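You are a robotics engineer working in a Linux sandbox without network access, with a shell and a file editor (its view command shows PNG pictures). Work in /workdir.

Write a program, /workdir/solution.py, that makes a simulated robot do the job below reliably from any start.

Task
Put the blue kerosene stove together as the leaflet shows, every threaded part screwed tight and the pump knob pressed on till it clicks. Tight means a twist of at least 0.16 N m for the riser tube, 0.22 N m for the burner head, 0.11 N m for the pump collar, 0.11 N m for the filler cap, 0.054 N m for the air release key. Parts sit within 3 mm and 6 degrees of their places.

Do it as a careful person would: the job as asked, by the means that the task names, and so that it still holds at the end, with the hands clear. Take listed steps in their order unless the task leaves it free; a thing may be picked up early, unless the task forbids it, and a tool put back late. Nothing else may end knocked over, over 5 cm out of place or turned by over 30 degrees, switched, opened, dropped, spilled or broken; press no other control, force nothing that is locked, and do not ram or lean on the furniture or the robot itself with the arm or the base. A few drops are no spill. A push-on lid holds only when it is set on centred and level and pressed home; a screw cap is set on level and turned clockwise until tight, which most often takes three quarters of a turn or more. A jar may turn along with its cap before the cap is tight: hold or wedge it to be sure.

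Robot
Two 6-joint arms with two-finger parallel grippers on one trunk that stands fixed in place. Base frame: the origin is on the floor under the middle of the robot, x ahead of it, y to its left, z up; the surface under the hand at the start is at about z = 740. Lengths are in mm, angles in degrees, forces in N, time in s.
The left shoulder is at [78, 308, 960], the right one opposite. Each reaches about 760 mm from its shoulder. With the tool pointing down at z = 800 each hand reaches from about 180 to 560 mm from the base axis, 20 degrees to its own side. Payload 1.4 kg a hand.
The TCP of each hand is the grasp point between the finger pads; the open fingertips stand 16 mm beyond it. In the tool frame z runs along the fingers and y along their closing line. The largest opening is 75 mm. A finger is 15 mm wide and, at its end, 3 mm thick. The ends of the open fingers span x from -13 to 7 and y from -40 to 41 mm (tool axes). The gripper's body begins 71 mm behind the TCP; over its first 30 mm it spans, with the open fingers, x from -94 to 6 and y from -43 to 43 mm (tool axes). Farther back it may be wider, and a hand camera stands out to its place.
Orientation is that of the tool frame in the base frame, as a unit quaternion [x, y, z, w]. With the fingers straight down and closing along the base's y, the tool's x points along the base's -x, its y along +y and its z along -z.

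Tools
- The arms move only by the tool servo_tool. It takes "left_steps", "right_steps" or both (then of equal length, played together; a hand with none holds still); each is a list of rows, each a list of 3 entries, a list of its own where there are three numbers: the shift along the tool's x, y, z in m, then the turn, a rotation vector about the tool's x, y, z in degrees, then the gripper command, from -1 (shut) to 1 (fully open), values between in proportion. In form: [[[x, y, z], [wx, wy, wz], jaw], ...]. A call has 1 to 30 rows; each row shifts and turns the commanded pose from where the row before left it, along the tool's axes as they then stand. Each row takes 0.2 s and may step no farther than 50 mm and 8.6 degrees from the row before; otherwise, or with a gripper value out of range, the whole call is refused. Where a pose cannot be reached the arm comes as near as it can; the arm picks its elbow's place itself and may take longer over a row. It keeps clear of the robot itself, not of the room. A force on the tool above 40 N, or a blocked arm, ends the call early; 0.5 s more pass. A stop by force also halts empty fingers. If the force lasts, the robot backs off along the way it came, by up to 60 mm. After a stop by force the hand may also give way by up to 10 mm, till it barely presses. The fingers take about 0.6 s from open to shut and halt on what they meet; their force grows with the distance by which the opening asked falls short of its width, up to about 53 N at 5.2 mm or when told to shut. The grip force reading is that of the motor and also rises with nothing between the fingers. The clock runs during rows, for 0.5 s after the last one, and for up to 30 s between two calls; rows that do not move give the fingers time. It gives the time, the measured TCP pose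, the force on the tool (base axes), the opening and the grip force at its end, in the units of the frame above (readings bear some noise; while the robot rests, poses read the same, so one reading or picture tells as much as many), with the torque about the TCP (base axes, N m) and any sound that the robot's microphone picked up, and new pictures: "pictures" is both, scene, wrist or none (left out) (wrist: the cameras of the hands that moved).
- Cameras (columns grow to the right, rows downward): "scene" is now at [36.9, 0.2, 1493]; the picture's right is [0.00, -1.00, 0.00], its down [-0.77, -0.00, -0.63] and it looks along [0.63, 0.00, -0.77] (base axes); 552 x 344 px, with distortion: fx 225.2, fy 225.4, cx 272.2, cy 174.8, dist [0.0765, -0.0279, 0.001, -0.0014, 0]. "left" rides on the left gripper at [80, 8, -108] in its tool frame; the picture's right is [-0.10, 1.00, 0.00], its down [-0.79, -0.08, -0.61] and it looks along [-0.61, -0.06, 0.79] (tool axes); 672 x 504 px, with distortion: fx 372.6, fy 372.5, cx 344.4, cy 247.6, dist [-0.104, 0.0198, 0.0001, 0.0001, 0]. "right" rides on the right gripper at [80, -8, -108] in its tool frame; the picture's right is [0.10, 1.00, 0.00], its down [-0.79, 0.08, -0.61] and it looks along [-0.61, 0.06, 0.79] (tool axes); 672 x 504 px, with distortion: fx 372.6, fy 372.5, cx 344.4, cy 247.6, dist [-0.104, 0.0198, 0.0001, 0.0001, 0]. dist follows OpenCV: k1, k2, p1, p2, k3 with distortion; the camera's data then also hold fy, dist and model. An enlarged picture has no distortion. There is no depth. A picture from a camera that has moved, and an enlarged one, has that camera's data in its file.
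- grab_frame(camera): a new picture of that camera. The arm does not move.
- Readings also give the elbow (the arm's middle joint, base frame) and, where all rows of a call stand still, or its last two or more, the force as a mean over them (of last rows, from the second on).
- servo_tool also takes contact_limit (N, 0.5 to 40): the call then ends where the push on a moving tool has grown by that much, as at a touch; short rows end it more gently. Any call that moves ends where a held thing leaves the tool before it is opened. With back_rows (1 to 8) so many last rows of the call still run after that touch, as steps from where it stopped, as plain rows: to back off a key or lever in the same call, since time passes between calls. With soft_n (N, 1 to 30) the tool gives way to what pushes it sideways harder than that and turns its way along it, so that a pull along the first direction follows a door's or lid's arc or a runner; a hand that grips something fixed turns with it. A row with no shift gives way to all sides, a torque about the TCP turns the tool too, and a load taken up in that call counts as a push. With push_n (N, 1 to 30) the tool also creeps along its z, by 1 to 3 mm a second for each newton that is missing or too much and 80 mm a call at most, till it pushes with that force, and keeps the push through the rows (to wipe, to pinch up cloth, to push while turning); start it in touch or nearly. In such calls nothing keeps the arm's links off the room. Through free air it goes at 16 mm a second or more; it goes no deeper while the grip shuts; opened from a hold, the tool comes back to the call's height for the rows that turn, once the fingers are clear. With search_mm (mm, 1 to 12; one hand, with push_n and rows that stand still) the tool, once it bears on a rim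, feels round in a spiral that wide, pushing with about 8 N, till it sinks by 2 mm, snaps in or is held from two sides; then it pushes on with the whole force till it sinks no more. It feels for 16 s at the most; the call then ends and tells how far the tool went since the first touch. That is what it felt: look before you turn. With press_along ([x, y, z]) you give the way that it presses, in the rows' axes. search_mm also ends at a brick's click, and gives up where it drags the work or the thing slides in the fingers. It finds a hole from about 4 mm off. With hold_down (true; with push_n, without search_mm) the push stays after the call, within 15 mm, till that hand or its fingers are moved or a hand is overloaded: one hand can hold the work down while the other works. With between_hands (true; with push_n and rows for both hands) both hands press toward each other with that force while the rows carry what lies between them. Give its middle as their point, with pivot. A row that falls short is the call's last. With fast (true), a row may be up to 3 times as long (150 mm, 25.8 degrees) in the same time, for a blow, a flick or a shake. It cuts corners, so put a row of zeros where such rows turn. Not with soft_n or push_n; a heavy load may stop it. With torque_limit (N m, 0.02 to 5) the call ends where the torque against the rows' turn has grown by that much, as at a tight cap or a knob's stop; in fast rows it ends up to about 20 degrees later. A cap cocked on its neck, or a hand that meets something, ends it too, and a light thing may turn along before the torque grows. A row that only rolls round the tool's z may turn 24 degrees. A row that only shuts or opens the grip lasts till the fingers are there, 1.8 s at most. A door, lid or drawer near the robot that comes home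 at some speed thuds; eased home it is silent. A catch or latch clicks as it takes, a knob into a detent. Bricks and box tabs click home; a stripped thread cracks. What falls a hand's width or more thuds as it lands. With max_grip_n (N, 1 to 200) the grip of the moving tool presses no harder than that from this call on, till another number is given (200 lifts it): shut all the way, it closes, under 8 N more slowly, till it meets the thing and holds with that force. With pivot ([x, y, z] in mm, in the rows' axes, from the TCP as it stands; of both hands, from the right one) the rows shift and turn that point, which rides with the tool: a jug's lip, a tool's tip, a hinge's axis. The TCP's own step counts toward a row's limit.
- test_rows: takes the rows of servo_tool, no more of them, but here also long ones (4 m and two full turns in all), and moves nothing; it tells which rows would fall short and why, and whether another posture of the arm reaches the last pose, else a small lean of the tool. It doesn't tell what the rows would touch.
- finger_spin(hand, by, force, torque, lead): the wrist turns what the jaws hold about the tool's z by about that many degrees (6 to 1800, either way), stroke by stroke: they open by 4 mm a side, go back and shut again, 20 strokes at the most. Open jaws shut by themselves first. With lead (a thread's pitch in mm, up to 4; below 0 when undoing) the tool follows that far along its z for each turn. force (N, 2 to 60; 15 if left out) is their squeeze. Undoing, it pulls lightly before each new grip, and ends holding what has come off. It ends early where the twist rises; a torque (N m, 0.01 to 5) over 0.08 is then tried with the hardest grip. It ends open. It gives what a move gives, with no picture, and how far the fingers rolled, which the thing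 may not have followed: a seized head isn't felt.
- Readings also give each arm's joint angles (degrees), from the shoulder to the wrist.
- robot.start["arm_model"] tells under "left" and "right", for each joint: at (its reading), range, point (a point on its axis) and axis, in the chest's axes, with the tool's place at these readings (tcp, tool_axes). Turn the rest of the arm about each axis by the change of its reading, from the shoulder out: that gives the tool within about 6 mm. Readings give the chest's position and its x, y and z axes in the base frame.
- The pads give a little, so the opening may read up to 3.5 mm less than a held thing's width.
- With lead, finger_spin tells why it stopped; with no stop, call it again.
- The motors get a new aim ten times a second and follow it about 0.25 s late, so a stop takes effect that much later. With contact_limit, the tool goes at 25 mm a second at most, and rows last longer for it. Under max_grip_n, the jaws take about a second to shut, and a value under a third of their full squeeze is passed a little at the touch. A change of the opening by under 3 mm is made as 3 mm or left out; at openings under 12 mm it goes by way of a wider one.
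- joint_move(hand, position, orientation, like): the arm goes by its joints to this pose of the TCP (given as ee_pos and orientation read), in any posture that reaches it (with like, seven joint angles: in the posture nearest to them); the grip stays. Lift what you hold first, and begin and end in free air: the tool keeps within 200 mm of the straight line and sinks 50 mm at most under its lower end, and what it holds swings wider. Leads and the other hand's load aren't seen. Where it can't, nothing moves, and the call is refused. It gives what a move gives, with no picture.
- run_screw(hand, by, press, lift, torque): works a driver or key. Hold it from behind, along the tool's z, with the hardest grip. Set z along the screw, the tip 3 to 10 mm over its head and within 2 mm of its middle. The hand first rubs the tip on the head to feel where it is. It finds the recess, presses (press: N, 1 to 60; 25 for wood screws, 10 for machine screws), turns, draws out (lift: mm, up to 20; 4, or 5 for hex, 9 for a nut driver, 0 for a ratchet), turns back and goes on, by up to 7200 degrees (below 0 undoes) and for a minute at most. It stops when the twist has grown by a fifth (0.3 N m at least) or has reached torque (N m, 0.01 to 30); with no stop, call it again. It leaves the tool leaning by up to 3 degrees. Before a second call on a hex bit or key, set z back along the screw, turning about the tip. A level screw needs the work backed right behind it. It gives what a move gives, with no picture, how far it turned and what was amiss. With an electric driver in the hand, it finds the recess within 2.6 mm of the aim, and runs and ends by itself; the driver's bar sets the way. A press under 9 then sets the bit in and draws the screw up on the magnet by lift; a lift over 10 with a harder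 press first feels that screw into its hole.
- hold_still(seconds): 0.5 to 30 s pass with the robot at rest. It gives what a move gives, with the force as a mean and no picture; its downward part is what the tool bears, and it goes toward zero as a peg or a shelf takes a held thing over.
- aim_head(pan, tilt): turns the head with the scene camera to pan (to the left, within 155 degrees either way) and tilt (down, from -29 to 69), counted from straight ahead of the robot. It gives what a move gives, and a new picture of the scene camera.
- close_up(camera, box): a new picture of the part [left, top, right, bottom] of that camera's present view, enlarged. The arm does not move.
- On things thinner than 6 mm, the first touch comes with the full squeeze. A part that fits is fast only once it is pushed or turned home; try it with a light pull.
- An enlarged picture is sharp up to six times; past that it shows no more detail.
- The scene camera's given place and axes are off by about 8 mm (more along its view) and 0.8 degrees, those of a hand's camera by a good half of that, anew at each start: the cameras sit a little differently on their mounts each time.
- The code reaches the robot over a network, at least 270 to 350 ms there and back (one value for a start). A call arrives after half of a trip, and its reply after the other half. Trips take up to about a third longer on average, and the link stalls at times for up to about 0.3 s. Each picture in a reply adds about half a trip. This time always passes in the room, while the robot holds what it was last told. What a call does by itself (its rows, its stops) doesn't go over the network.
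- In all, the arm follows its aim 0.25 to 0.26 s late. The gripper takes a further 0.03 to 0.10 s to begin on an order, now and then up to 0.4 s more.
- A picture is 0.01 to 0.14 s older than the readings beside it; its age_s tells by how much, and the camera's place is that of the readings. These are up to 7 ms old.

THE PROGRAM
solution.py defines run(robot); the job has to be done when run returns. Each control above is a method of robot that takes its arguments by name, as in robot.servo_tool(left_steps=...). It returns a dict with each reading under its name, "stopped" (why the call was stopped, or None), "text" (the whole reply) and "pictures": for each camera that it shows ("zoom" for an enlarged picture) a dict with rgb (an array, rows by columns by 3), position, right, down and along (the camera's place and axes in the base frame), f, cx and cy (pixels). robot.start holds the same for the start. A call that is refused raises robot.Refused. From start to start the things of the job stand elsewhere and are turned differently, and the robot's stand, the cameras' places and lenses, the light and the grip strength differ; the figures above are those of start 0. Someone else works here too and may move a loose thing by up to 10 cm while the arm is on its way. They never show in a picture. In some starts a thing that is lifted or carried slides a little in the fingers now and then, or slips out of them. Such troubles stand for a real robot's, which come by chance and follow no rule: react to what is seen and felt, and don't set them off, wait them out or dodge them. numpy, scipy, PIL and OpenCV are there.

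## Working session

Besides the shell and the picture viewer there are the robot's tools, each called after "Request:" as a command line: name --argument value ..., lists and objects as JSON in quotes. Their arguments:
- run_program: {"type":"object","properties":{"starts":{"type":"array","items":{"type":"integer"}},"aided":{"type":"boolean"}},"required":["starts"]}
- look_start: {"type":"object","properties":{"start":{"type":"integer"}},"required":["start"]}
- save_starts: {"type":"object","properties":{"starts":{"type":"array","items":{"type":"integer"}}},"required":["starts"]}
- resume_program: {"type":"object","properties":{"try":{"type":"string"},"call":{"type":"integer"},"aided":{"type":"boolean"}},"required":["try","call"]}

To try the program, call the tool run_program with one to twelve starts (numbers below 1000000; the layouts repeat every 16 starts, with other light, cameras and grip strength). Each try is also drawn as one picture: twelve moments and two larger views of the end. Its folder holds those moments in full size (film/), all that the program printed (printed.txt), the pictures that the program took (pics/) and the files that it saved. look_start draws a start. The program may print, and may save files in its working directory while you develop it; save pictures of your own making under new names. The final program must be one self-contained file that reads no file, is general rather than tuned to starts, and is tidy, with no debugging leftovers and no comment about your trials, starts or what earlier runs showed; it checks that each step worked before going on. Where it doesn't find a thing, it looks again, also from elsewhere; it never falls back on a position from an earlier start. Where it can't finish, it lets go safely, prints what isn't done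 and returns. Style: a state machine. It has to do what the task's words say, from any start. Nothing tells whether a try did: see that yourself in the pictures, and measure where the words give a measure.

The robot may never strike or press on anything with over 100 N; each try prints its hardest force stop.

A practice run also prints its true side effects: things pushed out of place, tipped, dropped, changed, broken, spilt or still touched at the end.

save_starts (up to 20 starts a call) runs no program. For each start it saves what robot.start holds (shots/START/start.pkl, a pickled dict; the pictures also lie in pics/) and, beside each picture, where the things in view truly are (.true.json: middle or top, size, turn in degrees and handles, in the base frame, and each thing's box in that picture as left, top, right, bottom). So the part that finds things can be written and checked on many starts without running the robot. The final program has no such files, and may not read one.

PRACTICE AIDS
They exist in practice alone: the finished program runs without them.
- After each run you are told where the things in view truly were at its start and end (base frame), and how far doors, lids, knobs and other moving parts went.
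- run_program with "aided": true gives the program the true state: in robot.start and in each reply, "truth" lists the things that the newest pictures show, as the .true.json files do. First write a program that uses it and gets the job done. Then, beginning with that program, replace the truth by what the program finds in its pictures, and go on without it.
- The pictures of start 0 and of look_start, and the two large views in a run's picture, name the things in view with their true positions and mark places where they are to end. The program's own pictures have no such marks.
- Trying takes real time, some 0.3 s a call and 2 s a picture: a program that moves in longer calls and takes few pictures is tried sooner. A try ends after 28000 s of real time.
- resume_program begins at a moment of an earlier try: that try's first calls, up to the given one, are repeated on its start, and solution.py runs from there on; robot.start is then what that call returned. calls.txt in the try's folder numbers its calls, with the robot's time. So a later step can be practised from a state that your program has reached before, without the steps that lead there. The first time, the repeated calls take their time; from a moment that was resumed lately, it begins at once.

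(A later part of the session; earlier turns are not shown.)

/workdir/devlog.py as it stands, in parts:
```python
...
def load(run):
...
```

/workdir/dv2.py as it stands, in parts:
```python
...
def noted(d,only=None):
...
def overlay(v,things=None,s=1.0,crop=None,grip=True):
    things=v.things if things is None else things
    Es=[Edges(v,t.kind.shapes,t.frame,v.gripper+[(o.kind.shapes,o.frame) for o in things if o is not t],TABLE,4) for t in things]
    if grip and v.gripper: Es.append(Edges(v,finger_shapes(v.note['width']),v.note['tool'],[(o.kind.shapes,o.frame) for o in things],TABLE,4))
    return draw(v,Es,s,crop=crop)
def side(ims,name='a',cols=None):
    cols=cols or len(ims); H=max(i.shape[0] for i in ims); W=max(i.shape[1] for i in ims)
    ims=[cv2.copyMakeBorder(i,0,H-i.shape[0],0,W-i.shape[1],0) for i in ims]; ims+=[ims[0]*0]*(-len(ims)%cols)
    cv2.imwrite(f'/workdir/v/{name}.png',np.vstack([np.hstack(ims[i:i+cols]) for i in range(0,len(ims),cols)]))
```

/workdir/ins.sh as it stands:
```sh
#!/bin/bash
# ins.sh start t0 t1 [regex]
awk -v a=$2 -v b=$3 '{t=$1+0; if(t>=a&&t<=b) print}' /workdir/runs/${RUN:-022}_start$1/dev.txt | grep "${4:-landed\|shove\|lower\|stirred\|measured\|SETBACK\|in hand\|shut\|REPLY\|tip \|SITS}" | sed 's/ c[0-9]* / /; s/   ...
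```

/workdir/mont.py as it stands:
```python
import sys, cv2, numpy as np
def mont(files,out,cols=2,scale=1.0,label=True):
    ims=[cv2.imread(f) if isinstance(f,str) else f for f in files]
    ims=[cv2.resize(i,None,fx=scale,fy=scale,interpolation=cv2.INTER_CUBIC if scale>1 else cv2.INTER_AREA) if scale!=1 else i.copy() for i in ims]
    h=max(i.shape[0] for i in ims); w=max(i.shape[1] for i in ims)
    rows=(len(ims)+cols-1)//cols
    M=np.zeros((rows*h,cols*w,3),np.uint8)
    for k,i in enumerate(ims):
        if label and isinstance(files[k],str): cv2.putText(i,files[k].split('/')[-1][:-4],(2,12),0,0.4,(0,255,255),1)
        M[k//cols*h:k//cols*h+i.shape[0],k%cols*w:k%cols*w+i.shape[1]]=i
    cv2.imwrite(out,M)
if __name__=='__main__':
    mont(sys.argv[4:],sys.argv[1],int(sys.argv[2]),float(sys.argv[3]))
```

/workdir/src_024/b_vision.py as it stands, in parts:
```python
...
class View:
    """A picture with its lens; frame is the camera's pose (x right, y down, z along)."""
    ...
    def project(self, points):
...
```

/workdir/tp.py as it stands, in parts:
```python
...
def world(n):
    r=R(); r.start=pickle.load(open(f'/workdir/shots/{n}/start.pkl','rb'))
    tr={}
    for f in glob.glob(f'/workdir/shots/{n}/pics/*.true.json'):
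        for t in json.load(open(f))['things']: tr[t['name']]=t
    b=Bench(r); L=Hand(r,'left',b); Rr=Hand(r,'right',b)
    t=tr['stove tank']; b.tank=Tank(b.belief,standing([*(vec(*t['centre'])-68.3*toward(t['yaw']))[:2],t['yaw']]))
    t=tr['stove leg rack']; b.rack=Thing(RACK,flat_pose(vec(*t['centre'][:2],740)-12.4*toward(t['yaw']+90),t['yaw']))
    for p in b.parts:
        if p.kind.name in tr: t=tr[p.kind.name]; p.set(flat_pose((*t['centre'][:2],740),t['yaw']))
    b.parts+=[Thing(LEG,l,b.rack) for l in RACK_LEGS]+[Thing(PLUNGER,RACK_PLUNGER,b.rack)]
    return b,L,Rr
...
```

```bash
cd /workdir; cat src/c_models.py | sed -n 1,260p
```

```text
from b_vision import *


# ---------------------------------------------------------------------------
# Models of the gripper, the stove and its parts
# ---------------------------------------------------------------------------

TABLE = 740.0


def finger_shapes(width):
    shapes = []
    for side in (1, -1):
        rings = [rectangle(x, sorted(side * (width / 2 + y) for y in across), z)
                 for z, x, across in ((15.5, (-7, 5.6), (0, 2.8)), (-2.7, (-21.6, 3.4), (0.1, 6.6)),
                                      (-45, (-58.8, 6.2), (2.5, 20.3)))]
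        shapes += [Loft(rings[1], rings[0], GREY), Loft(rings[2], rings[1], GREY)]
    return shapes


def gripper_shapes(width):
    bases = [Loft(rectangle((-94, 7), sorted((side * (width / 2 + 2), side * (width / 2 + 28))), -62),
                  rectangle((-59, 7), sorted((side * (width / 2 + 2), side * (width / 2 + 21))), -45), GREY)
             for side in (1, -1)]
    return finger_shapes(width) + bases + [block((-94, 8), (-width / 2 - 30, width / 2 + 30), (-110, -58), GREY)]


def hole(radius, at):
    return Lathe([(radius, 0), (radius, 0.02), (0, 0.02)], HOLE, at, rims=[1])


DRUM = vec(164.3, 0, 0)
NECK = vec(164.3, -30.2, 118.0)
BARREL = vec(164.3, 30.2, 122.0)
SOCKETS = [flat_pose(77.6 * toward(angle) + UP * 43.2, angle) for angle in (60, 180, 300)]


def tank_shapes():
    corner = math.degrees(math.acos((94 - 66.3) / DRUM[0]))
    outline = [94 * toward(a) for a in np.linspace(corner, 360 - corner, 50)]
    outline += [DRUM + 66.3 * toward(a) for a in np.linspace(-corner, corner, 34)]
    pipe = [3.95 * toward(a) for a in np.arange(22.5, 360, 45)]
    shapes = [prism(outline, 7, 9.4, BLUE, uprights=False),
              Lathe([(59.8, 9.4), (59.8, 103.4), (61.7, 103.4), (61.7, 104), (0, 104)], BLUE, DRUM, rims=[3]),
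              Lathe([(13.6, 9.4), (13.6, 30.7), (2.8, 30.7), (2.8, 39), (0, 39)], BRASS, rims=[0, 1]),
              prism(pipe, 12.6, 105, BRASS, pose((0, 0, 20.6), turn([0, 90, 0]))),
              Lathe([(10.25, -14), (10.25, 0), (0, 0)], BRASS, NECK),
              hole(7.5, NECK),
              Lathe([(11.05, -18), (11.05, 0), (0, 0)], BRASS, BARREL),
              hole(7.6, BARREL)]
    for socket in SOCKETS:
        shapes += [block((-8.37, 8.37), (-7.39, 7.39), (-33.8, 0), BLUE, socket),
                   block((-4.84, 4.84), (-3.84, 3.84), (0, 0.02), HOLE, socket)]
    return shapes


def hexagon(across, z):
    return [across / math.sqrt(3) * toward(angle) + UP * z for angle in range(30, 390, 60)]


def holds(point, width, yaws=range(0, 360, 15)):
    return [(flat_pose(point, yaw), width) for yaw in yaws]


class Kind:
    """A sort of part; period is the turn after which it looks the same, falls are the angles at which it can lie.

    Its holds (frame, width) are places where the fingers can close on it, along the frame's y.
    Its posts (x, y, z, radius) are upright cylinders that stand for it in checks of clearance.
    """

    def __init__(self, name, shapes, radius, height, holds=(), period=0, posts=None, middle=None, falls=()):
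        self.name, self.shapes, self.radius, self.height = name, shapes, radius, height
        self.holds, self.period = holds, period
        self.posts = np.array([(0, 0, 0, radius), (0, 0, height, radius)] if posts is None else posts, float)
        self.material = shapes[0].material
        self.middle = UP * height / 2 if middle is None else vec(*middle)
        self.reach = max(norm(shape.middle - self.middle) + shape.reach for shape in shapes)
        self.corners = np.vstack([shape.corners for shape in shapes])
        self.upright, self.rest, self.angle = self, np.eye(4), 0
        self.ways = [self] + [Toppled(self, angle, *holds[-1]) for angle in falls]

    def grounded(self, rotation):
        """The pose in which the part, turned so, touches the ground, with its middle over the origin."""
        frame = pose(rotation=rotation) @ pose(-self.middle)
        return shifted(frame, -apply(frame, self.corners)[:, 2].min() * UP)


class Toppled(Kind):
    """A sort of part as it lies when it has fallen over toward the x of a hold; rest is the upright sort's pose in it."""

    def __init__(self, upright, angle, hold, width):
        rest = upright.grounded(turn([0, angle, 0]) @ hold[:3, :3].T)
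        waist = apply(rest, hold[:3, 3])
        waist[2] = max(waist[2], 8.5) if waist[2] > 5 or angle == 180 else 6
        ways = holds(waist, width) if angle == 180 else holds(waist, width, (0, 180))
        super().__init__(upright.name, [Moved(shape, rest) for shape in upright.shapes], upright.radius,
                         apply(rest, upright.corners)[:, 2].max(), ways, 360 * (angle != 180), posts_at(upright, rest))
        self.upright, self.rest, self.angle = upright, rest, abs(angle)


def posts_at(kind, frame):
    posts = np.c_[apply(frame, kind.posts[:, :3]), kind.posts[:, 3]]
    posts[:, 2] += posts[:, 3] * math.sin(math.radians(lean_of(frame)))
    return posts


def bored(radius, depth):
    """The start of a profile with a bore from below."""
    return [(0, depth), (radius, depth), (radius, 0)]


RISER = Kind('riser tube', [
    Lathe(bored(3, 9) + [(13.15, 0), (13.15, 5.8), (9, 10), (9, 18.8)], BRASS, rims=[2, 3, 4]),
    Loft(hexagon(25.4, 18.8), hexagon(25.4, 37), BRASS), Loft(hexagon(25.4, 37), hexagon(20.8, 39.1), BRASS, False),
    Lathe([(10, 39.1), (10, 45), (3.85, 45), (3.85, 56.2), (3, 57), (0, 57)], BRASS, rims=[1, 2, 4])],
    14.7, 57, holds(26 * UP, 25.4, range(30, 390, 60)), 60,
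    [(0, 0, 0, 14), (0, 0, 22, 14), (0, 0, 45, 14), (0, 0, 57, 4)])
CUP = Kind('priming cup', [
    Lathe([(4.4, 0), (20, 0), (25, 7.3), (25, 12.8), (23, 12.8), (20.7, 2.6), (4.4, 2.6), (4.4, 0)], BRASS,
          rims=range(7))], 25, 13, holds(10.5 * UP, 50), falls=[180])
HEAD = Kind('burner head', [
    Lathe(bored(4, 9) + [(12, 0), (12, 20), (24.1, 24.6), (25.1, 33.6), (25.1, 40.4), (21.4, 40.4), (21.4, 33.8),
                         (6, 33.8), (6, 44.9), (4.5, 45.9), (0, 45.9)], BRASS, rims=[2, 3, 5, 6, 7, 8, 10, 12])],
    25.1, 46, holds(35 * UP, 50.2), posts=[(0, 0, 0, 25), (0, 0, 40.3, 25), (0, 0, 46, 6)], falls=[64, 165])
INNER_CAP = Kind('inner burner cap', [
    Lathe([(10.8, 15.6), (9.3, 18), (0, 18)], STEEL, rims=[0]), Lathe([(10.8, 0), (10.8, 15.6)], MIRROR, rims=[0]),
    Lathe(bored(8, 15) + [(10.8, 0)], STEEL, rims=[2])], 10.7, 18, holds(15 * UP, 21.4), falls=[90, 180])
OUTER_CAP = Kind('outer burner cap', [
    Lathe([(0, 24), (18.5, 24), (18.5, 1.3), (20.5, 1.3), (20.7, 25.4), (20.1, 26.8), (0, 26.8)], BLACK, rims=[1, 2, 3, 5])],
    20.7, 28, holds(19 * UP, 41.4), falls=[90, 180])
LEG = Kind('leg', [
    block((-4.9, 4.9), (-3.8, 3.8), (0, 154.5), BLACK), block((-31.6, -4.9), (-3.8, 3.8), (135, 144), BLACK)],
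    6, 154.5, holds(135 * UP, 7.6, (0, 180)) + holds((-13.35, 0, 139.5), 36.5, (90, 270)), 360,
    [(0, 0, z, 6) for z in range(0, 150, 14)] + [(0, 0, 154.5, 6)] + [(x, 0, 144, 5.5) for x in (-10, -19, -28)],
    falls=[90, -90])
RING = Kind('pot ring', [Lathe([(42.5, 0), (70, 0), (70, 4), (42.5, 4), (42.5, 0)], BLACK)]
            + [block((44, 68), (-3.5, 3.5), (4, 20), BLACK, flat_pose((0, 0, 0), angle)) for angle in range(0, 360, 90)],
            70, 20, [hold for a in range(0, 360, 90) for hold in holds(56 * toward(a) + 14 * UP, 24, (a - 90, a + 90))],
            90, [(*56 * toward(a)[:2], 4 if a % 90 else 20, 14) for a in range(0, 360, 10)])
FILLER_CAP = Kind('filler cap', [
    Lathe(bored(10.5, 12) + [(16.5, 0), (16.5, 16.8), (3, 16.8), (3, 23.3), (2, 24), (0, 24)], BRASS, rims=[1, 2, 3, 4, 7])],
    16.5, 24, holds(11.5 * UP, 33), posts=[(0, 0, 0, 16.5), (0, 0, 17, 16.5), (0, 0, 24, 3)], falls=[101, 154])
KEY = Kind('air release key', [
    Lathe(bored(3.2, 7) + [(7.4, 0), (7.4, 9.5), (0, 9.5)], BRASS, rims=[2, 3, 4]),
    block((-11.6, 11.6), (-2.1, 2.1), (10.3, 22), BRASS)],
    12, 22, holds(23.8 * UP, 4.2, (0, 180)) + holds(16 * UP, 23.2, (90, 270)), 180, falls=[111])
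PLUNGER = Kind('pump plunger', [
    Lathe([(0, 0.5), (7.65, 0.5), (7.65, 14.7), (0, 14.7)], DARK_WOOD),
    Lathe([(2.5, 14.7), (2.5, 100), (0, 100)], MIRROR, rims=[1])], 7.65, 100, holds(86 * UP, 5.4),
    posts=[(0, 0, 0, 7.65), (0, 0, 14.7, 7.65)] + [(0, 0, z, 3) for z in range(20, 101, 10)], falls=[93])
COLLAR = Kind('pump collar', [
    Lathe(bored(11.3, 11) + [(16, 0), (16, 14.5), (15.6, 15), (0, 15)], BRASS, rims=[1, 2, 3, 4]),
    hole(3.65, (0, 0, 15)), hole(3.65, (0, 0, 10.9))], 16, 15, holds(11.5 * UP, 32), falls=[90, 180])
KNOB = Kind('pump knob', [
    Lathe([(0, 0), (5.1, 0), (12.9, 7.7), (12.9, 20), (11.3, 22), (0, 22)], RED, rims=[1, 2, 3, 4]),
    hole(2.8, (0, 0, -0.1))], 12.9, 22, holds(14 * UP, 25.8), falls=[45, 90, 180])
RISER.ways.append(Toppled(RISER, 90, pose(26 * UP), 28))
KEY.ways.append(Toppled(KEY, 63, pose((-5, 0, 19.5)), 4.2))
for way in LEG.ways[1:]:
    way.holds = way.holds + holds((0, 0, 8.5), 9.8, (0, 180))
RACK = Kind('rack', [
    block((-100, 100), (-29.7, 54.5), (0, 8.1), DARK_WOOD), block((-100, 100), (-15.8, 16), (8.1, 37.3), DARK_WOOD),
    hole(7.75, (75, 0, 37.3))], 110, 37.3, period=360,
    posts=[(x, 0, 37.3, 20) for x in range(-88, 89, 22)] + [(x, y, 8.1, 26) for x in range(-80, 81, 32) for y in (-8, 33)])
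RACK_LEGS = [flat_pose((x, 0, 9), -90) for x in (25, -25, -75)]
RACK_PLUNGER = pose((75, 0, 10))
TANK = Kind('tank', tank_shapes(), 165, 122, period=360, middle=(70, 0, 40), posts=[
    (0, 0, 9.4, 94), (82, 0, 9.4, 80), (*DRUM[:2], 9.4, 66.3), (*DRUM[:2], 104, 61.7), (*NECK, 10.3), (*BARREL, 11),
    (0, 0, 30.7, 13.6), (0, 0, 39, 4)] + [(*socket[:3, 3], 10) for socket in SOCKETS]
    + [(x, 0, 24.6, 6) for x in range(20, 105, 10)])
LOOSE_KINDS = (HEAD, CUP, RISER, FILLER_CAP, COLLAR, KEY, INNER_CAP, OUTER_CAP, KNOB, RING)
LONG_KINDS = (LEG, PLUNGER)


def loaded_rack(legs):
    shapes = RACK.shapes + [Moved(shape, frame) for frame in legs for shape in LEG.shapes]
    return Kind('rack', shapes, 110, 100 if legs else 37, period=360)


class Thing:
    """A part and where it is thought to be: on its own, or at local in what carries it.

    While it counts as fallen, the way in which it rests is in doubt.
    """

    def __init__(self, kind, local, carrier=None, known=True):
        self.kind, self.local, self.carrier = kind, local, carrier
        self.known, self.fallen = known, False

    @property
    def frame(self):
        return self.local if self.carrier is None else self.carrier.frame @ self.local

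    @property
    def place(self):
        return self.frame[:3, 3]

    @property
    def middle(self):
        return apply(self.frame, self.kind.middle)

    @property
    def posts(self):
        return posts_at(self.kind, self.frame)

    @property
    def ways(self):
        return self.kind.upright.ways if self.fallen else [self.kind]

    def set(self, frame, kind=None):
        self.kind, self.local, self.carrier, self.known = kind or self.kind, frame, None, True

    def lay(self, frame):
        """It is let go in this pose on the table, and falls into the nearest way of resting."""
        kind = min(self.kind.ways, key=lambda way: (abs(way.angle - lean_of(frame) + 2), -way.rest[2, :3] @ frame[2, :3]))
        axis = 2 if kind.angle else 0
        self.set(standing([*apply(frame, self.kind.middle)[:2], heading(frame[:3, axis]) - heading(kind.rest[:3, axis])]), kind)
        self.fallen = lean_of(frame) > 5

    def doubt(self):
        """It was not found by touch: a loose part is to be looked at again, one already in doubt to be searched for."""
        if self.fallen:
            self.lose()
        self.fallen = self.carrier is None

    def lose(self):
        self.local, self.kind, self.carrier = standing([*self.middle[:2], 0]), self.kind.upright, None
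        self.known, self.fallen = False, True


def standing(place, floor=TABLE):
    return flat_pose((place[0], place[1], floor), place[2])


@lru_cache(maxsize=None)
def hull_points(width):
    """Points on the outside of the gripper and its camera, about 10 mm apart where they may come near things."""
    points = []
    for z in np.r_[15.5, 8, np.arange(-2.7, -57, -9)]:
        back = np.interp(-z, [-15.5, 2.7, 45, 57], [-7, -21.6, -58.8, -75])
        outer = np.interp(-z, [-15.5, 2.7, 45, 57], [2.8, 6.6, 20.3, 26])
        for x in np.linspace(back, 5.6, int((5.6 - back) / 10) + 2):
            points += [(x, side * (width / 2 + y), z) for side in (1, -1) for y in (0, outer)]
    across = max(width / 2 + 29, 46)
    points += [(x, y, -60) for x in np.linspace(-94, 7, 8) for y in np.linspace(-across, across, 9)]
    points += [(x, y, z) for x in (-94, -44, 7) for y in (-44, 0, 44) for z in (-85, -110, -140, -175)]
    camera = ((40, -90), (40, -125), (66, -95), (91, -97), (108, -120), (84, -138))
    points += [(x, y, z) for x, z in camera for y in (-24, 0, 24)]
    return np.array(points)


def gap_between(points, posts):
    """The least distance from points (x, y, z, radius) to posts; below zero where they overlap."""
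    if not len(posts):
        return 1e3
    side = np.hypot(points[:, None, 0] - posts[:, 0], points[:, None, 1] - posts[:, 1]) - posts[:, 3] - points[:, 3:]
    over = points[:, None, 2] - posts[:, 2]
    return float((np.hypot(np.maximum(side, 0), np.maximum(over, 0)) + np.minimum(np.maximum(side, over), 0)).min())
```

```bash
cd /workdir; RUN=024 W=200 ./ins.sh 502 270 322 '.' | grep -v "in hand\|MB" | head -50; echo; RUN=024 W=200 ./ins.sh 497 1040 1095 '.' | head -40; tail -30 runs/024_start502/printed.txt 2>/dev/null | head -5; ls runs/024_start502 runs/024_start502/p | head -30
```

```text
270s p30 twins filler cap .64 .96
270s p30 adopt ((er cap 0 .96 7))
270s p30 sight filler cap 6 [.87 .65 .02 .04 .01 -.02] 1 57
270s p30 before left filler cap 20 6.5 [8 -.01 0 0 0 0]
274s p30 place_at ([.85 -.97 -1.7])
276s p30 shut 32 [-.25 -2 -1.9] (T [-424.2 108.3] 0 24 -14 0)
289s p30 put filler cap 0 [453.2 -72.6 740.0] (T [109.7 126.6] 0 24 -75 0)
289s p30 STATE resume
289s p30 STATE lay_out
300s p31 adopt ((p knob 0 .84 10))
300s p31 sight pump knob 6 [4.9 .16 -2.3 .16 .17 .10] 1 52
300s p31 before right pump knob 35 5.1 [-6 -2.2 0 0 0 0]
306s p31 place_at ([-.75 1.5 -2.8] [.12 .40 .05])
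307s p31 shut 24.4 [-.45 .45 .13] (T [281.2 336.8] 0 23 -20 1)
317s p31 REPLY servo_tool {'heard': 'thud, thud, thud, thud'}
319s p31 put pump knob 0 [453.1 -527.1 740.0] (T [154.3 -431.3] -744 -711 -24 93)
319s p31 STATE resume
319s p31 STATE lay_out
319s p31 STATE fetch
322s p32 adopt ((r head 0 .94 15) (r tube 0 .97 7) (se key 0 .92 16) (er cap 0 .99 4) (p knob 0 0 None))
322s p32 sight riser tube 6 [.76 -.22 -.19 .23 -.04 -3.9] 1 86
322s p32 before right riser tube 0 1.2 [-4.2 5.1 0 0 0 -.91]

1041s p64 STATE check
1041s p66 sight tank 5 [-1.7 1.4 .73 -.15 .29 -.10] .94 682
1041s p66 SITS outer burner cap [-.23 .44 1.3 1 1.1 -.15] 1 186 (T [-.87 1.0] 112 140 57 0)
1041s p66 STATE tick_off
1041s p66 STATE fetch
1041s p66 ===== leg 124MB
1051s p67 sight rack 9 [-5.6 2.2 .29 .04 .86 -.46] .94 544
1051s p67 before left leg 0 -2.2 [-5.5 1.9 0 0 0 -.50]
1056s p67 place_at ([-.28 .39 -2.3])
1057s p67 shut 7.8 [-.62 .16 -2.1] (T [-223.9 113.9] 9 164 -95 1)
1059s p67 STATE insert
1059s p67 SETBACK Trouble('the seat of the leg is out of reach')
1059s p67 STATE recover
1070s p67 put leg 0 [291 405.6 740.0] (T [-398.2 60.9] -27 41 -73 78)
1072s p67 STATE resume
1072s p67 STATE examine
1074s p68 adopt ((leg 90 .77 82))
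1074s p69 recognise leg 90 ((90 19 .78 .74 38) (90 -161 .73 .66 30) (90 -161 .69 .66 30) (90 19 .71 .67 32)) (T [-398.2 60.9] -27 41 -73 78)
1074s p69 STATE resume
1074s p69 STATE fetch
1074s p69 ===== leg 116MB
1082s p70 sight rack 9 [-.06 -1.7 .93 -.12 .18 -.48] .97 439
1082s p70 before left leg 0 5.4 [.10 -1.5 0 0 0 -.49]
1088s p70 place_at ([-.82 -2.3 -2.3] [.79 -1 -.85])
1089s p70 shut 7.4 [.81 .08 -.45] (T [-273.7 118.3] 9 164 -95 1)
1091s p70 STATE insert
1091s p70 SETBACK Trouble('the seat of the leg is out of reach')
1091s p70 STATE recover
Setback: the leg does not slide down
Setback: the leg does not go in
Setback: the leg does not go in
Setback: the leg does not go in
Setback: the leg does not go in
runs/024_start502:
calls.txt
dev.txt
film
film.png
log.pkl
p
pics
printed.txt
solution.py

runs/024_start502/p:
001_s.png
002_r.png
003_l.png
004_s.png
005_sz.png
006_sz.png
007_sz.png
008_sz.png
009_sz.png
010_l.png
011_l.png
012_l.png
013_r.png
014_r.png
015_r.png
016_l.png
017_r.png
018_r.png
```

```bash
cd /workdir; cat calls.py | head -30; python3 calls.py 024_start502 306 320 right | cut -c1-220; ls runs/024_start502/film
```

```text
import sys; sys.path[:0]=['/workdir','/workdir/src','/tmp']
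from dv2 import *
from devtap import fmt
run,t0,t1=sys.argv[1],float(sys.argv[2]),float(sys.argv[3]); side=sys.argv[4] if len(sys.argv)>4 else 'right'
for n,k,r in loadd(run):
    if 'time_s' in r and t0<=r['time_s']<=t1 and side+'_ee_pos' in r:
        sg=SIDES[side]; a=np.array(r[side+'_joint angles'])[[0,1,3,4,5,6]]-vec(0,0,0,0,90,0); a*=vec(-sg,1,1,1,sg,-sg)
        rows=k.get(side+'_steps',[])
        print(r['time_s'],n[:6],len(rows),'J',fmt(a.round()).replace('.0',''),'P',fmt(np.array(r[side+'_ee_pos'])),'F',fmt(np.array(r[side+'_wrist_force']).round()).replace('.0',''),'w',r[side+'_grip_width'],(r.get('stopped') or '')[:90],r.get('heard') or '', 'step',round(sum(norm(x[0]) for x in rows)*1000),round(sum(norm(x[1]) for x in rows)))
307.1 servo_ 2 J [7 69 53 21 -3 5] P [675.4 -228.4 763.0] F [-14 -2 2] w 24.4   step 0 0
309.4 servo_ 7 J [7 58 66 19 -4 5] P [647.0 -231.3 793.7] F [13 1 -1] w 24.4   step 73 5
312.7 servo_ 12 J [-29 33 111 -2 -7 9] P [465.9 -535.6 800.0] F [6 -3 -3] w 24.4   step 378 42
315.0 servo_ 7 J [-28 39 112 -8 -6 9] P [466.1 -533.8 762.1] F [-1 -0 8] w 24.4   step 74 6
316.6 servo_ 3 J [-29 39 112 -8 -7 8] P [463.2 -537.9 764.1] F [-1 -0 2] w 45.2  thud, thud, thud, thud step 26 3
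318.7 servo_ 6 J [-29 32 110 0 -7 9] P [463.5 -536.4 810.0] F [-2 -1 -4] w 45.4   step 66 2
00_0s.png
01_60s.png
02_145s.png
03_240s.png
04_375s.png
05_591s.png
06_908s.png
07_1121s.png
08_1379s.png
09_1695s.png
10_2312s.png
11_2605s.png
```

```bash
cd /workdir; python3 mont.py v/a.png 2 1.3 runs/024_start502/p/001_s.png runs/024_start502/p/004_s.png runs/024_start502/film/00_0s.png runs/024_start502/film/04_375s.png; grep -n "HEAD_AIMS" src/*.py | head -3; ls shots | tr '\n' ' '
```

```text
src/g_bench.py:9:HEAD_AIMS = ((0, 56), (-25, 50), (25, 50), (0, 66), (0, 42))
src/l_job.py:159:        for aim in HEAD_AIMS:
src/l_job.py:343:        for aim in HEAD_AIMS[:3]:
0 1 10 11 12 13 14 15 2 3 4 5 6 7 8 9 
```

View /workdir/v/a.png

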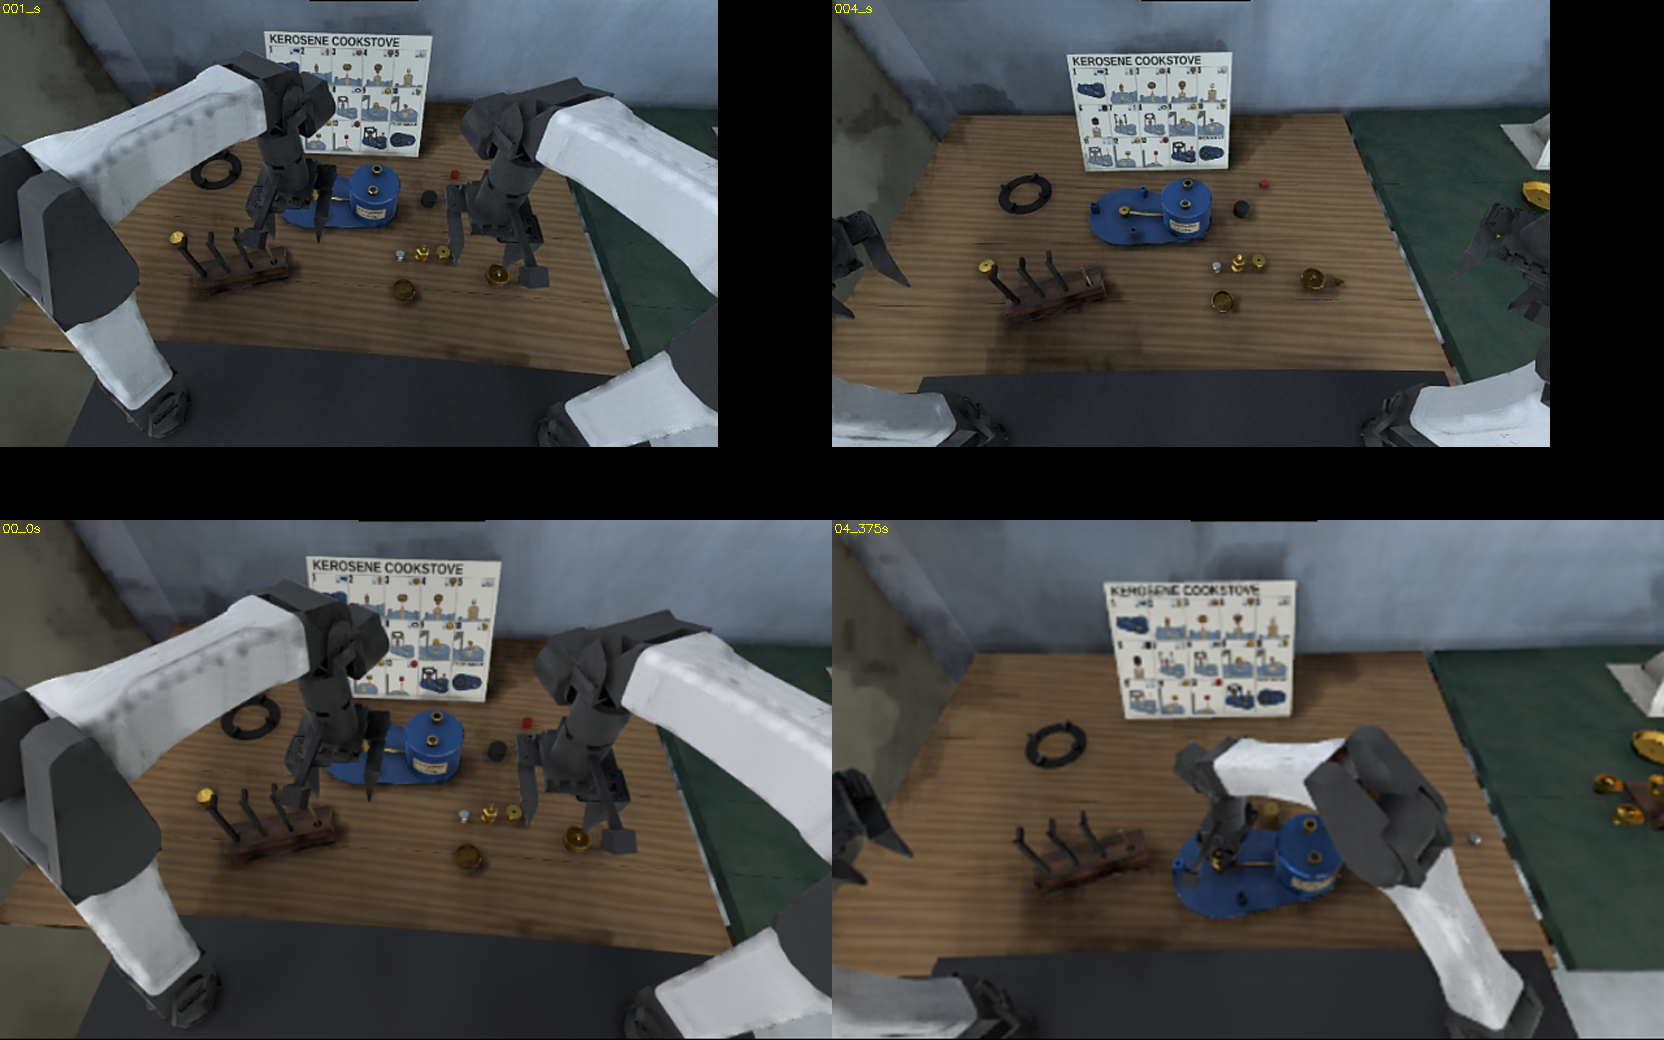

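```bash
cd /workdir; cat dv2.py | head -60; sed -n 1,80p src/g_bench.py
```

```text
from dv import *
from k_fitting import *
import pickle,glob
KINDS={k.name:k for k in list(globals().values()) if isinstance(k,Kind) and not k.angle}
def loadd(d):
    out=[]
    with open(glob.glob(f'/workdir/runs/{d}')[0]+'/log.pkl','rb') as f:
        while True:
            try: out.append(pickle.load(f))
            except EOFError: return out
def noted(d,only=None):
    "views with the notes that follow them, by picture number"
    out={}; last=None; state=None
    for n,k,r in loadd(d):
        if 'truth' in r: state=r
        for c,p in r.get('pictures',{}).items(): last=p
        if n=='note:view' and (only is None or last['n'] in only):
            v=View(rgb(last)); v.frame=k['frame']; v.note=k; v.state=state; v.n=last['n']
            v.gripper=[(gripper_shapes(k['width']),k['tool'])] if k.get('tool') is not None else []
            v.things=[Thing(KINDS[a],b) for a,b in k['things']]; out[last['n']]=v
    return out
def overlay(v,things=None,s=1.0,crop=None,grip=True):
    things=v.things if things is None else things
    Es=[Edges(v,t.kind.shapes,t.frame,v.gripper+[(o.kind.shapes,o.frame) for o in things if o is not t],TABLE,4) for t in things]
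    if grip and v.gripper: Es.append(Edges(v,finger_shapes(v.note['width']),v.note['tool'],[(o.kind.shapes,o.frame) for o in things],TABLE,4))
    return draw(v,Es,s,crop=crop)
def side(ims,name='a',cols=None):
    cols=cols or len(ims); H=max(i.shape[0] for i in ims); W=max(i.shape[1] for i in ims)
    ims=[cv2.copyMakeBorder(i,0,H-i.shape[0],0,W-i.shape[1],0) for i in ims]; ims+=[ims[0]*0]*(-len(ims)%cols)
    cv2.imwrite(f'/workdir/v/{name}.png',np.vstack([np.hstack(ims[i:i+cols]) for i in range(0,len(ims),cols)]))
from f_belief import *


# ---------------------------------------------------------------------------
# The things on the table
# ---------------------------------------------------------------------------

FIRM_KINDS = (RISER, CUP, HEAD, FILLER_CAP, COLLAR)
HEAD_AIMS = ((0, 56), (-25, 50), (25, 50), (0, 66), (0, 42))
TRUNK = np.array([(0, y, 1500, 148) for y in (-50, 0, 50)], float)
TILES = [vec(x, y, TABLE + 20) for y in (-290, 340) for x in (380, 650)]


class Trouble(Exception):
    """A step did not work out."""


def zoomed(robot, camera, lens, at, magnify):
    half = vec(lens.width, lens.height) / magnify / 2
    middle = np.clip(lens.project(at), half, vec(lens.width, lens.height) - half)
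    box = [int(round(edge)) for edge in np.r_[middle - half, middle + half]]
    return View(robot.close_up(camera=camera, box=box)['pictures']['zoom'])


class Tank(Thing):
    """The tank's place (x, y, yaw) is among the unknowns of the belief."""

    def __init__(self, belief, frame):
        super().__init__(TANK, frame)
        self.belief = belief
        self.loosen(15, 4, frame)

    def loosen(self, shift, turning, frame=None):
        frame = self.frame if frame is None else frame
        self.unknowns = self.belief.add([*frame[:2, 3], yaw_of(frame)], [shift, shift, turning])

    @property
    def frame(self):
        return standing(self.belief.values[self.unknowns])


class Bench:
    """The things on the table, as far as they are known."""

    def __init__(self, robot):
        self.robot, self.belief = robot, Belief()
        self.tank = self.rack = None
        self.parts = [Thing(kind, np.eye(4), known=False) for kind in LOOSE_KINDS]
        self.scene_error = np.zeros(3)

    @property
    def things(self):
        return [thing for thing in (self.tank, self.rack, *self.parts) if thing and thing.known]

    @property
    def loose(self):
        return [part for part in self.parts if part.known and part.carrier is None]

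    @property
    def missing(self):
        return [part for part in self.parts if not part.known]

    def load_of(self, carrier):
        return [part for part in self.parts if part.carrier is carrier]

    def posts(self, without=()):
        return np.vstack([TRUNK] + [thing.posts for thing in self.things if thing not in without])

    def bodies(self, without=()):
        return [(thing.kind.shapes, thing.frame) for thing in self.things if thing not in without]

    def overview(self, aim):
        view = View(self.robot.aim_head(pan=aim[0], tilt=aim[1])['pictures']['scene'])
        view.frame = shifted(view.told, -self.scene_error)
        DEV.view(view, self)  # dev
        return view

    def tile(self, wide, middle, across=720):
        magnify = wide.width * norm(middle - wide.eye) / (wide.focal[0] * across)
        view = zoomed(self.robot, 'scene', wide, middle, min(magnify, 6))
```

```bash
cd /workdir; cat > /tmp/rect.py <<'E'
import sys; sys.path[:0]=['/workdir','/workdir/src']
from dv2 import *
import json,pickle
ims=[]
for n in range(16):
    st=pickle.load(open(f'/workdir/shots/{n}/start.pkl','rb'))
    v=View(st['pictures']['scene']); v.frame=v.told
    xs=np.arange(900,100,-4.0); ys=np.arange(800,-800,-4.0)
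    P=np.array([[(x,y,740) for y in ys] for x in xs]).reshape(-1,3)
    uv=v.project(P).reshape(len(xs),len(ys),2).astype(np.float32)
    im=cv2.remap(st['pictures']['scene']['rgb'][:,:,::-1].copy(),uv[...,0],uv[...,1],cv2.INTER_LINEAR)
    for y in (-600,-550,-500,-450,500,600):
        c=int((800-y)/4); im[::3,c]=(0,255,255) if y%100==0 else (255,255,0)
    for x in (200,700): im[int((900-x)/4),::3]=(0,255,255)
    cv2.putText(im,str(n),(3,14),0,.5,(0,255,255)); ims.append(im)
side(ims,'a',4)
E
python3 /tmp/rect.py
```

```text
(no output)
```

View /workdir/v/a.png

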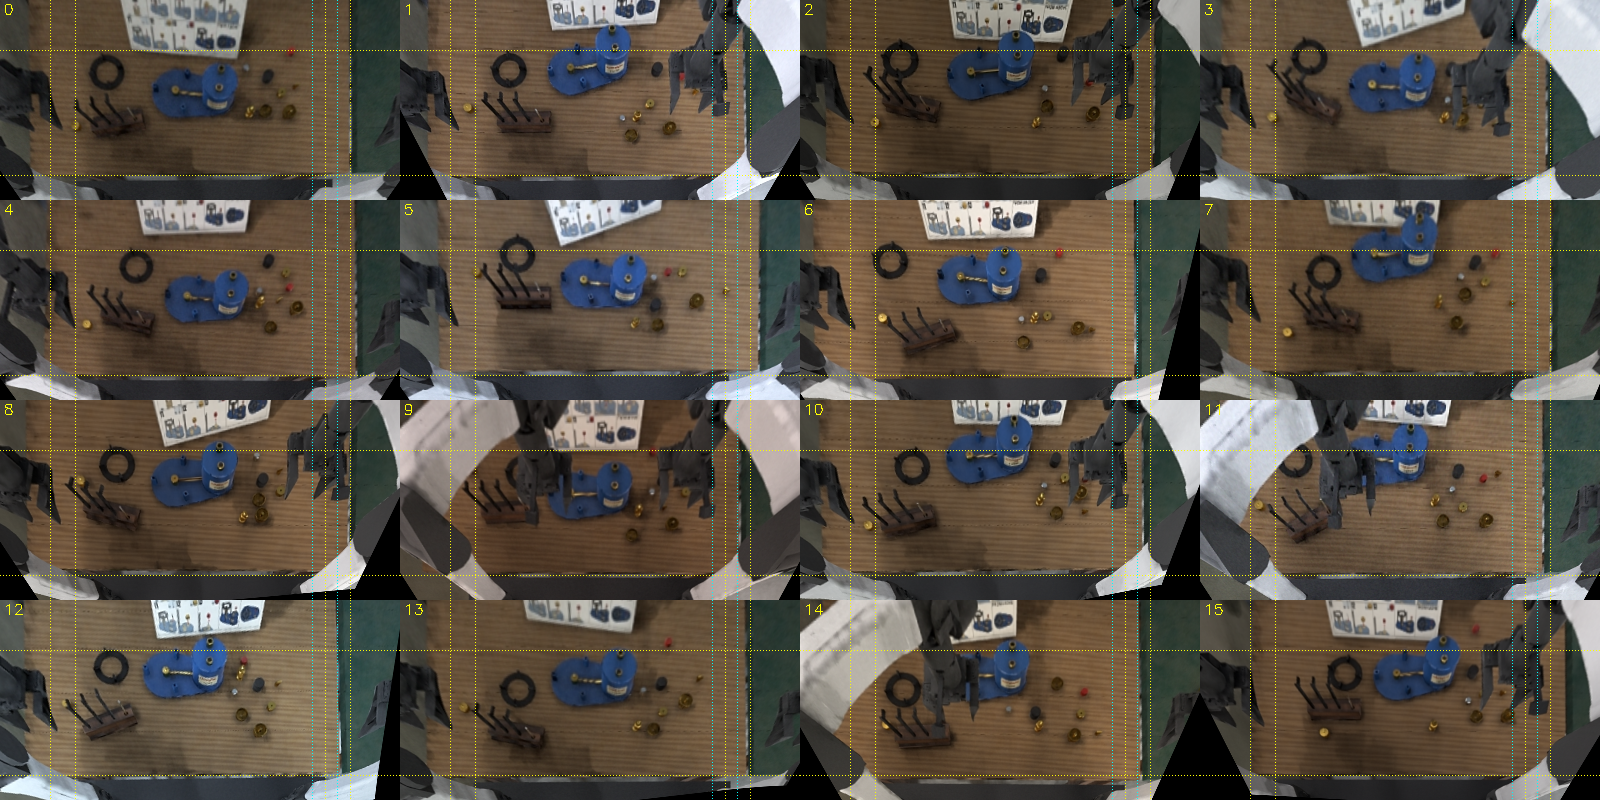

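```bash
cd /workdir; python3 tl.py '024_start499'; grep -n "=====" runs/024_start499/dev.txt | head -20; RUN=024 W=150 ./ins.sh 499 0 3000 'SITS leg\|SITS pot' | head -20; sed -n 1,75p src/b_vision.py
```

```text
499 put:burnehea put:risertub 170tank[339.5 21.8] put:outerbur put:fillecap | 237 riser t | 365 126MB tt | 553 inner t | 598 outer ttt | 702 126MB ttttt 899[leg does not slide down] tttttt 1078[leg does not slide down] t 1117[leg does not slide down] ttt 1211[leg does not slide down] ttt 1306[leg does not slide down] ttttttttttt 1539[pot ring does not go in] tttt 1604[pot ring is not on stove] 1665[pot ring is not where it seemed to] " 1794[nowhere in sight: pot ring] 1859[pot ring is not where it seemed to] " SKIP pot rin | 1926 filler t | 2029 115MB ttttttttt <snap> 2493 

78:237s c103 p28 ===== riser tube 114MB
123:365s c145 p33 ===== priming cup 126MB
160:418s c173 p38 ===== burner head 126MB
208:553s c224 p43 ===== inner burner cap 126MB
242:598s c249 p48 ===== outer burner cap 126MB
302:702s c307 p53 ===== leg 126MB
334:758s c336 p58 ===== leg 126MB
364:809s c363 p63 ===== leg 126MB
746:1446s c699 p85 ===== pot ring 126MB
962:1926s c993 p224 ===== filler cap 115MB
1011:2029s c1035 p229 ===== air release key 115MB
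1061:2153s c1080 p234 ===== pump plunger 115MB
1148:2321s c1163 p239 ===== pump collar 115MB
1202:2442s c1213 p246 ===== pump knob 115MB
758s p58 SITS leg [.23 .18 2.2 .13 -.16 .14] .98 228 (T [32.9 -55.5] 10 164 -60 0)
809s p63 SITS leg [-.98 .62 -.66 -.43 -.10 .02] .97 309 (T [32.1 56.6] 10 164 60 0)
1349s p80 SITS leg [-2.3 .05 10.2 -.11 -.28 -.07] .96 247 (T [-64.1 -.21] 10 164 -180 0)
1446s p85 SITS leg [1.9 .05 -4 .42 1.8 -.31] .85 213 (T [-43 -2.0] 7 164 -180 5)
1595s p96 SITS pot ring [-1.1 1.2 -.12 .08 3.2 .41] .19 607 (T [-16.6 1.1] 31 174 -95 80)
1595s p96 SITS pot ring [-4.7 .90 13.2 -4.2 2.5 .33] .18 663 (T [-16.6 1.1] 31 174 -95 80)
1600s p98 SITS pot ring [-1.3 -.75 4.1 .75 -2.4 -.27] .12 600 (T [-16.6 1.1] 31 174 -95 80)
1600s p98 SITS pot ring [-1.1 -1 8.6 .88 -.41 4.0] .13 612 (T [-16.6 1.1] 31 174 -95 80)
1604s p100 SITS pot ring [-2.4 .90 .63 .61 4.3 .97] .24 597 (T [-16.6 1.1] 31 174 -95 80)
1604s p100 SITS pot ring [-2.1 .95 7.7 3 .37 -.07] .19 584 (T [-16.6 1.1] 31 174 -95 80)
from a_geom import *


# ---------------------------------------------------------------------------
# Pictures, solid models, and fitting the edges of a model to a picture
# ---------------------------------------------------------------------------

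NOTHING, WOOD, BLUE, BRASS, STEEL, MIRROR, BLACK, RED, GREY, HOLE, DARK_WOOD = range(11)
# By material, how its tone (log red/green, log green/blue, log brightness) differs from the table's.
TONES = np.array([(np.nan, np.nan, np.nan), (0, 0, 0), (-0.8, -0.75, -0.1), (0, 0.5, 0), (-0.22, -0.25, 0.3),
                  (np.nan, np.nan, np.nan), (-0.18, -0.22, -0.9), (0.9, -0.15, -0.1), (-0.22, -0.26, -0.6),
                  (np.nan, np.nan, -1.8), (0.07, -0.09, -0.5)])
TONE_WEIGHTS = vec(1, 1, 0.05)


def tones_of(colours):
    red, green, blue = np.moveaxis(np.log(colours + 4), -1, 0)
    return np.stack([red - green, green - blue, (red + green + blue) / 3], -1)


def ramp(values, low, high):
    return np.clip((values - low) / (high - low), 0, 1)


def sample(image, pixels):
    grid = np.asarray(pixels, np.float32).reshape(len(pixels), -1, 2)
    found = cv2.remap(image, grid, None, cv2.INTER_LINEAR, borderMode=cv2.BORDER_REPLICATE)
    return found.reshape(np.shape(pixels)[:-1] + image.shape[2:])


class View:
    """A picture with its lens; frame is the camera's pose (x right, y down, z along)."""

    def __init__(self, picture):
        self.rgb = picture['rgb']
        self.height, self.width = self.rgb.shape[:2]
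        self.focal = vec(picture['f'], picture.get('fy', picture['f']))
        self.centre = vec(picture['cx'] - 0.5, picture['cy'] - 0.5)
        self.lens = np.array(picture.get('dist', np.zeros(5)), float)
        axes = np.c_[picture['right'], picture['down'], picture['along']]
        self.told = pose(picture['position'], Rotation.from_matrix(axes).as_matrix())
        self.frame = self.told
        self.gripper = []
        self.smooth = cv2.GaussianBlur(self.rgb.astype(np.float32), (0, 0), 0.8)

    @property
    def eye(self):
        return self.frame[:3, 3]

    def project(self, points):
        local = (np.asarray(points, float) - self.eye) @ self.frame[:3, :3]
        depth = np.maximum(local[..., 2], 1.0)
        x, y = local[..., 0] / depth, local[..., 1] / depth
        k1, k2, p1, p2, _ = self.lens
        r2 = np.minimum(x * x + y * y, 2.6)
        gain = 1 + k1 * r2 + k2 * r2 * r2
        bent = np.stack([x * gain + 2 * p1 * x * y + p2 * (r2 + 2 * x * x),
                         y * gain + 2 * p2 * x * y + p1 * (r2 + 2 * y * y)], -1)
        return bent * self.focal + self.centre

    def rays(self, pixels):
        flat = ((np.asarray(pixels, float) - self.centre) / self.focal).reshape(-1, 1, 2)
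        if self.lens.any():
            flat = cv2.undistortPoints(flat, np.eye(3), self.lens)
        flat = flat.reshape(-1, 2)
        return unit(np.c_[flat, np.ones(len(flat))]) @ self.frame[:3, :3].T

    def on_level(self, pixels, height):
        rays = self.rays(pixels)
        return self.eye + rays * ((height - self.eye[2]) / np.minimum(rays[:, 2], -1e-3))[:, None]

    def holds(self, pixels, border=0):
        return ((pixels >= border) & (pixels <= vec(self.width, self.height) - 1 - border)).all(-1)

    @cached_property
```

```bash
cd /workdir; RUN=024 W=170 ./ins.sh 499 1306 1447 'SITS\|STATE\|verdict\|landed\|lower\|upright\|shut\|wobbled\|measured' | head -40; python3 - <<'E'
import sys; sys.path[:0]=['/workdir','/workdir/src']
from dv2 import *
V=noted('024_start499',only={79,80,84,85})
side([overlay(V[n],[t for t in V[n].things if t.kind.name in('leg','tank')],1.0) for n in (79,80,84,85)],'a',2)
E
```

```text
1306s p76 STATE recover
1306s p76 STATE insert
1308s p78 measured [-16.2 -15.4 59.0] 13.5 7.7 (T [-62.6 -29.3] 63 221 -180 12)
1322s p78 landed [4.9 -3.4 36.4] 10.4 7.7 (T [-63.5 -6.5] 42 198 -179 9)
1334s p78 upright [-1.9 4.4 20.6] .28 7.7 (T [-62.4 -1.6] 24 180 -180 2)
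1336s p78 lower 10 1.5 [.92 -.85 17.6] .28 7.7 (T [-62.4 -1.6] 22 177 -180 2)
1339s p78 wobbled [-2.2 6.3 6.3] 2.1 7.7 (T [-64.4 -1.2] 10 164 -179 0)
1340s p78 lower 0 1.5 [-2.2 6.4 4.6] 1.1 7.7 (T [-65.6 -1.9] 10 165 -180 2)
1344s p78 wobbled [.13 4.4 3.3] .61 7.7 (T [-64.6 -2.2] 10 164 -180 1)
1344s p78 STATE release
1349s p78 STATE check
1349s p80 SITS leg [-2.3 .05 10.2 -.11 -.28 -.07] .96 247 (T [-64.1 -.21] 10 164 -180 0)
1349s p80 STATE take_again
1358s p81 shut 7.7 [-.38 .16 -.33] (T [-64.1 -.21] 10 164 -180 0)
1360s p81 STATE insert
1362s p83 measured [-20.2 -5.5 54.0] 10.4 7.7 (T [-68 -30.1] 53 210 179 10)
1376s p83 landed [6.3 -5.1 41.8] 10.7 7.7 (T [-63.3 -5.5] 42 199 179 10)
1388s p83 upright [6.9 -6.5 41.9] 1 7.7 (T [-54 3.6] 42 196 179 2)
1401s p83 landed [6.3 -6.4 41.8] 10.8 7.7 (T [-62.1 -4.8] 42 199 179 11)
1414s p83 upright [7.3 -7.7 41.8] .91 7.7 (T [-51.8 4.1] 42 196 179 2)
1427s p83 landed [4.8 -3.1 32.4] 10.1 7.7 (T [-62.1 -4.8] 32 189 179 12)
1433s p83 upright [-3.6 -5.4 21.4] .57 7.7 (T [-52.9 -4.9] 21 176 179 2)
1435s p83 lower 11 1.5 [1.4 -.12 10.8] .25 7.7 (T [-52.4 -2.9] 10 165 179 2)
1437s p83 lower 0 1.5 [2.3 -.35 9.7] .20 7.7 (T [-52.4 -2.9] 10 165 179 2)
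1440s p83 wobbled [3.3 -1.3 10.0] .32 7.7 (T [-52.4 -2.9] 10 165 179 2)
1440s p83 STATE release
1446s p83 STATE check
1446s p85 SITS leg [1.9 .05 -4 .42 1.8 -.31] .85 213 (T [-43 -2.0] 7 164 -180 5)
1446s p85 STATE tick_off
1446s p85 STATE fetch
```

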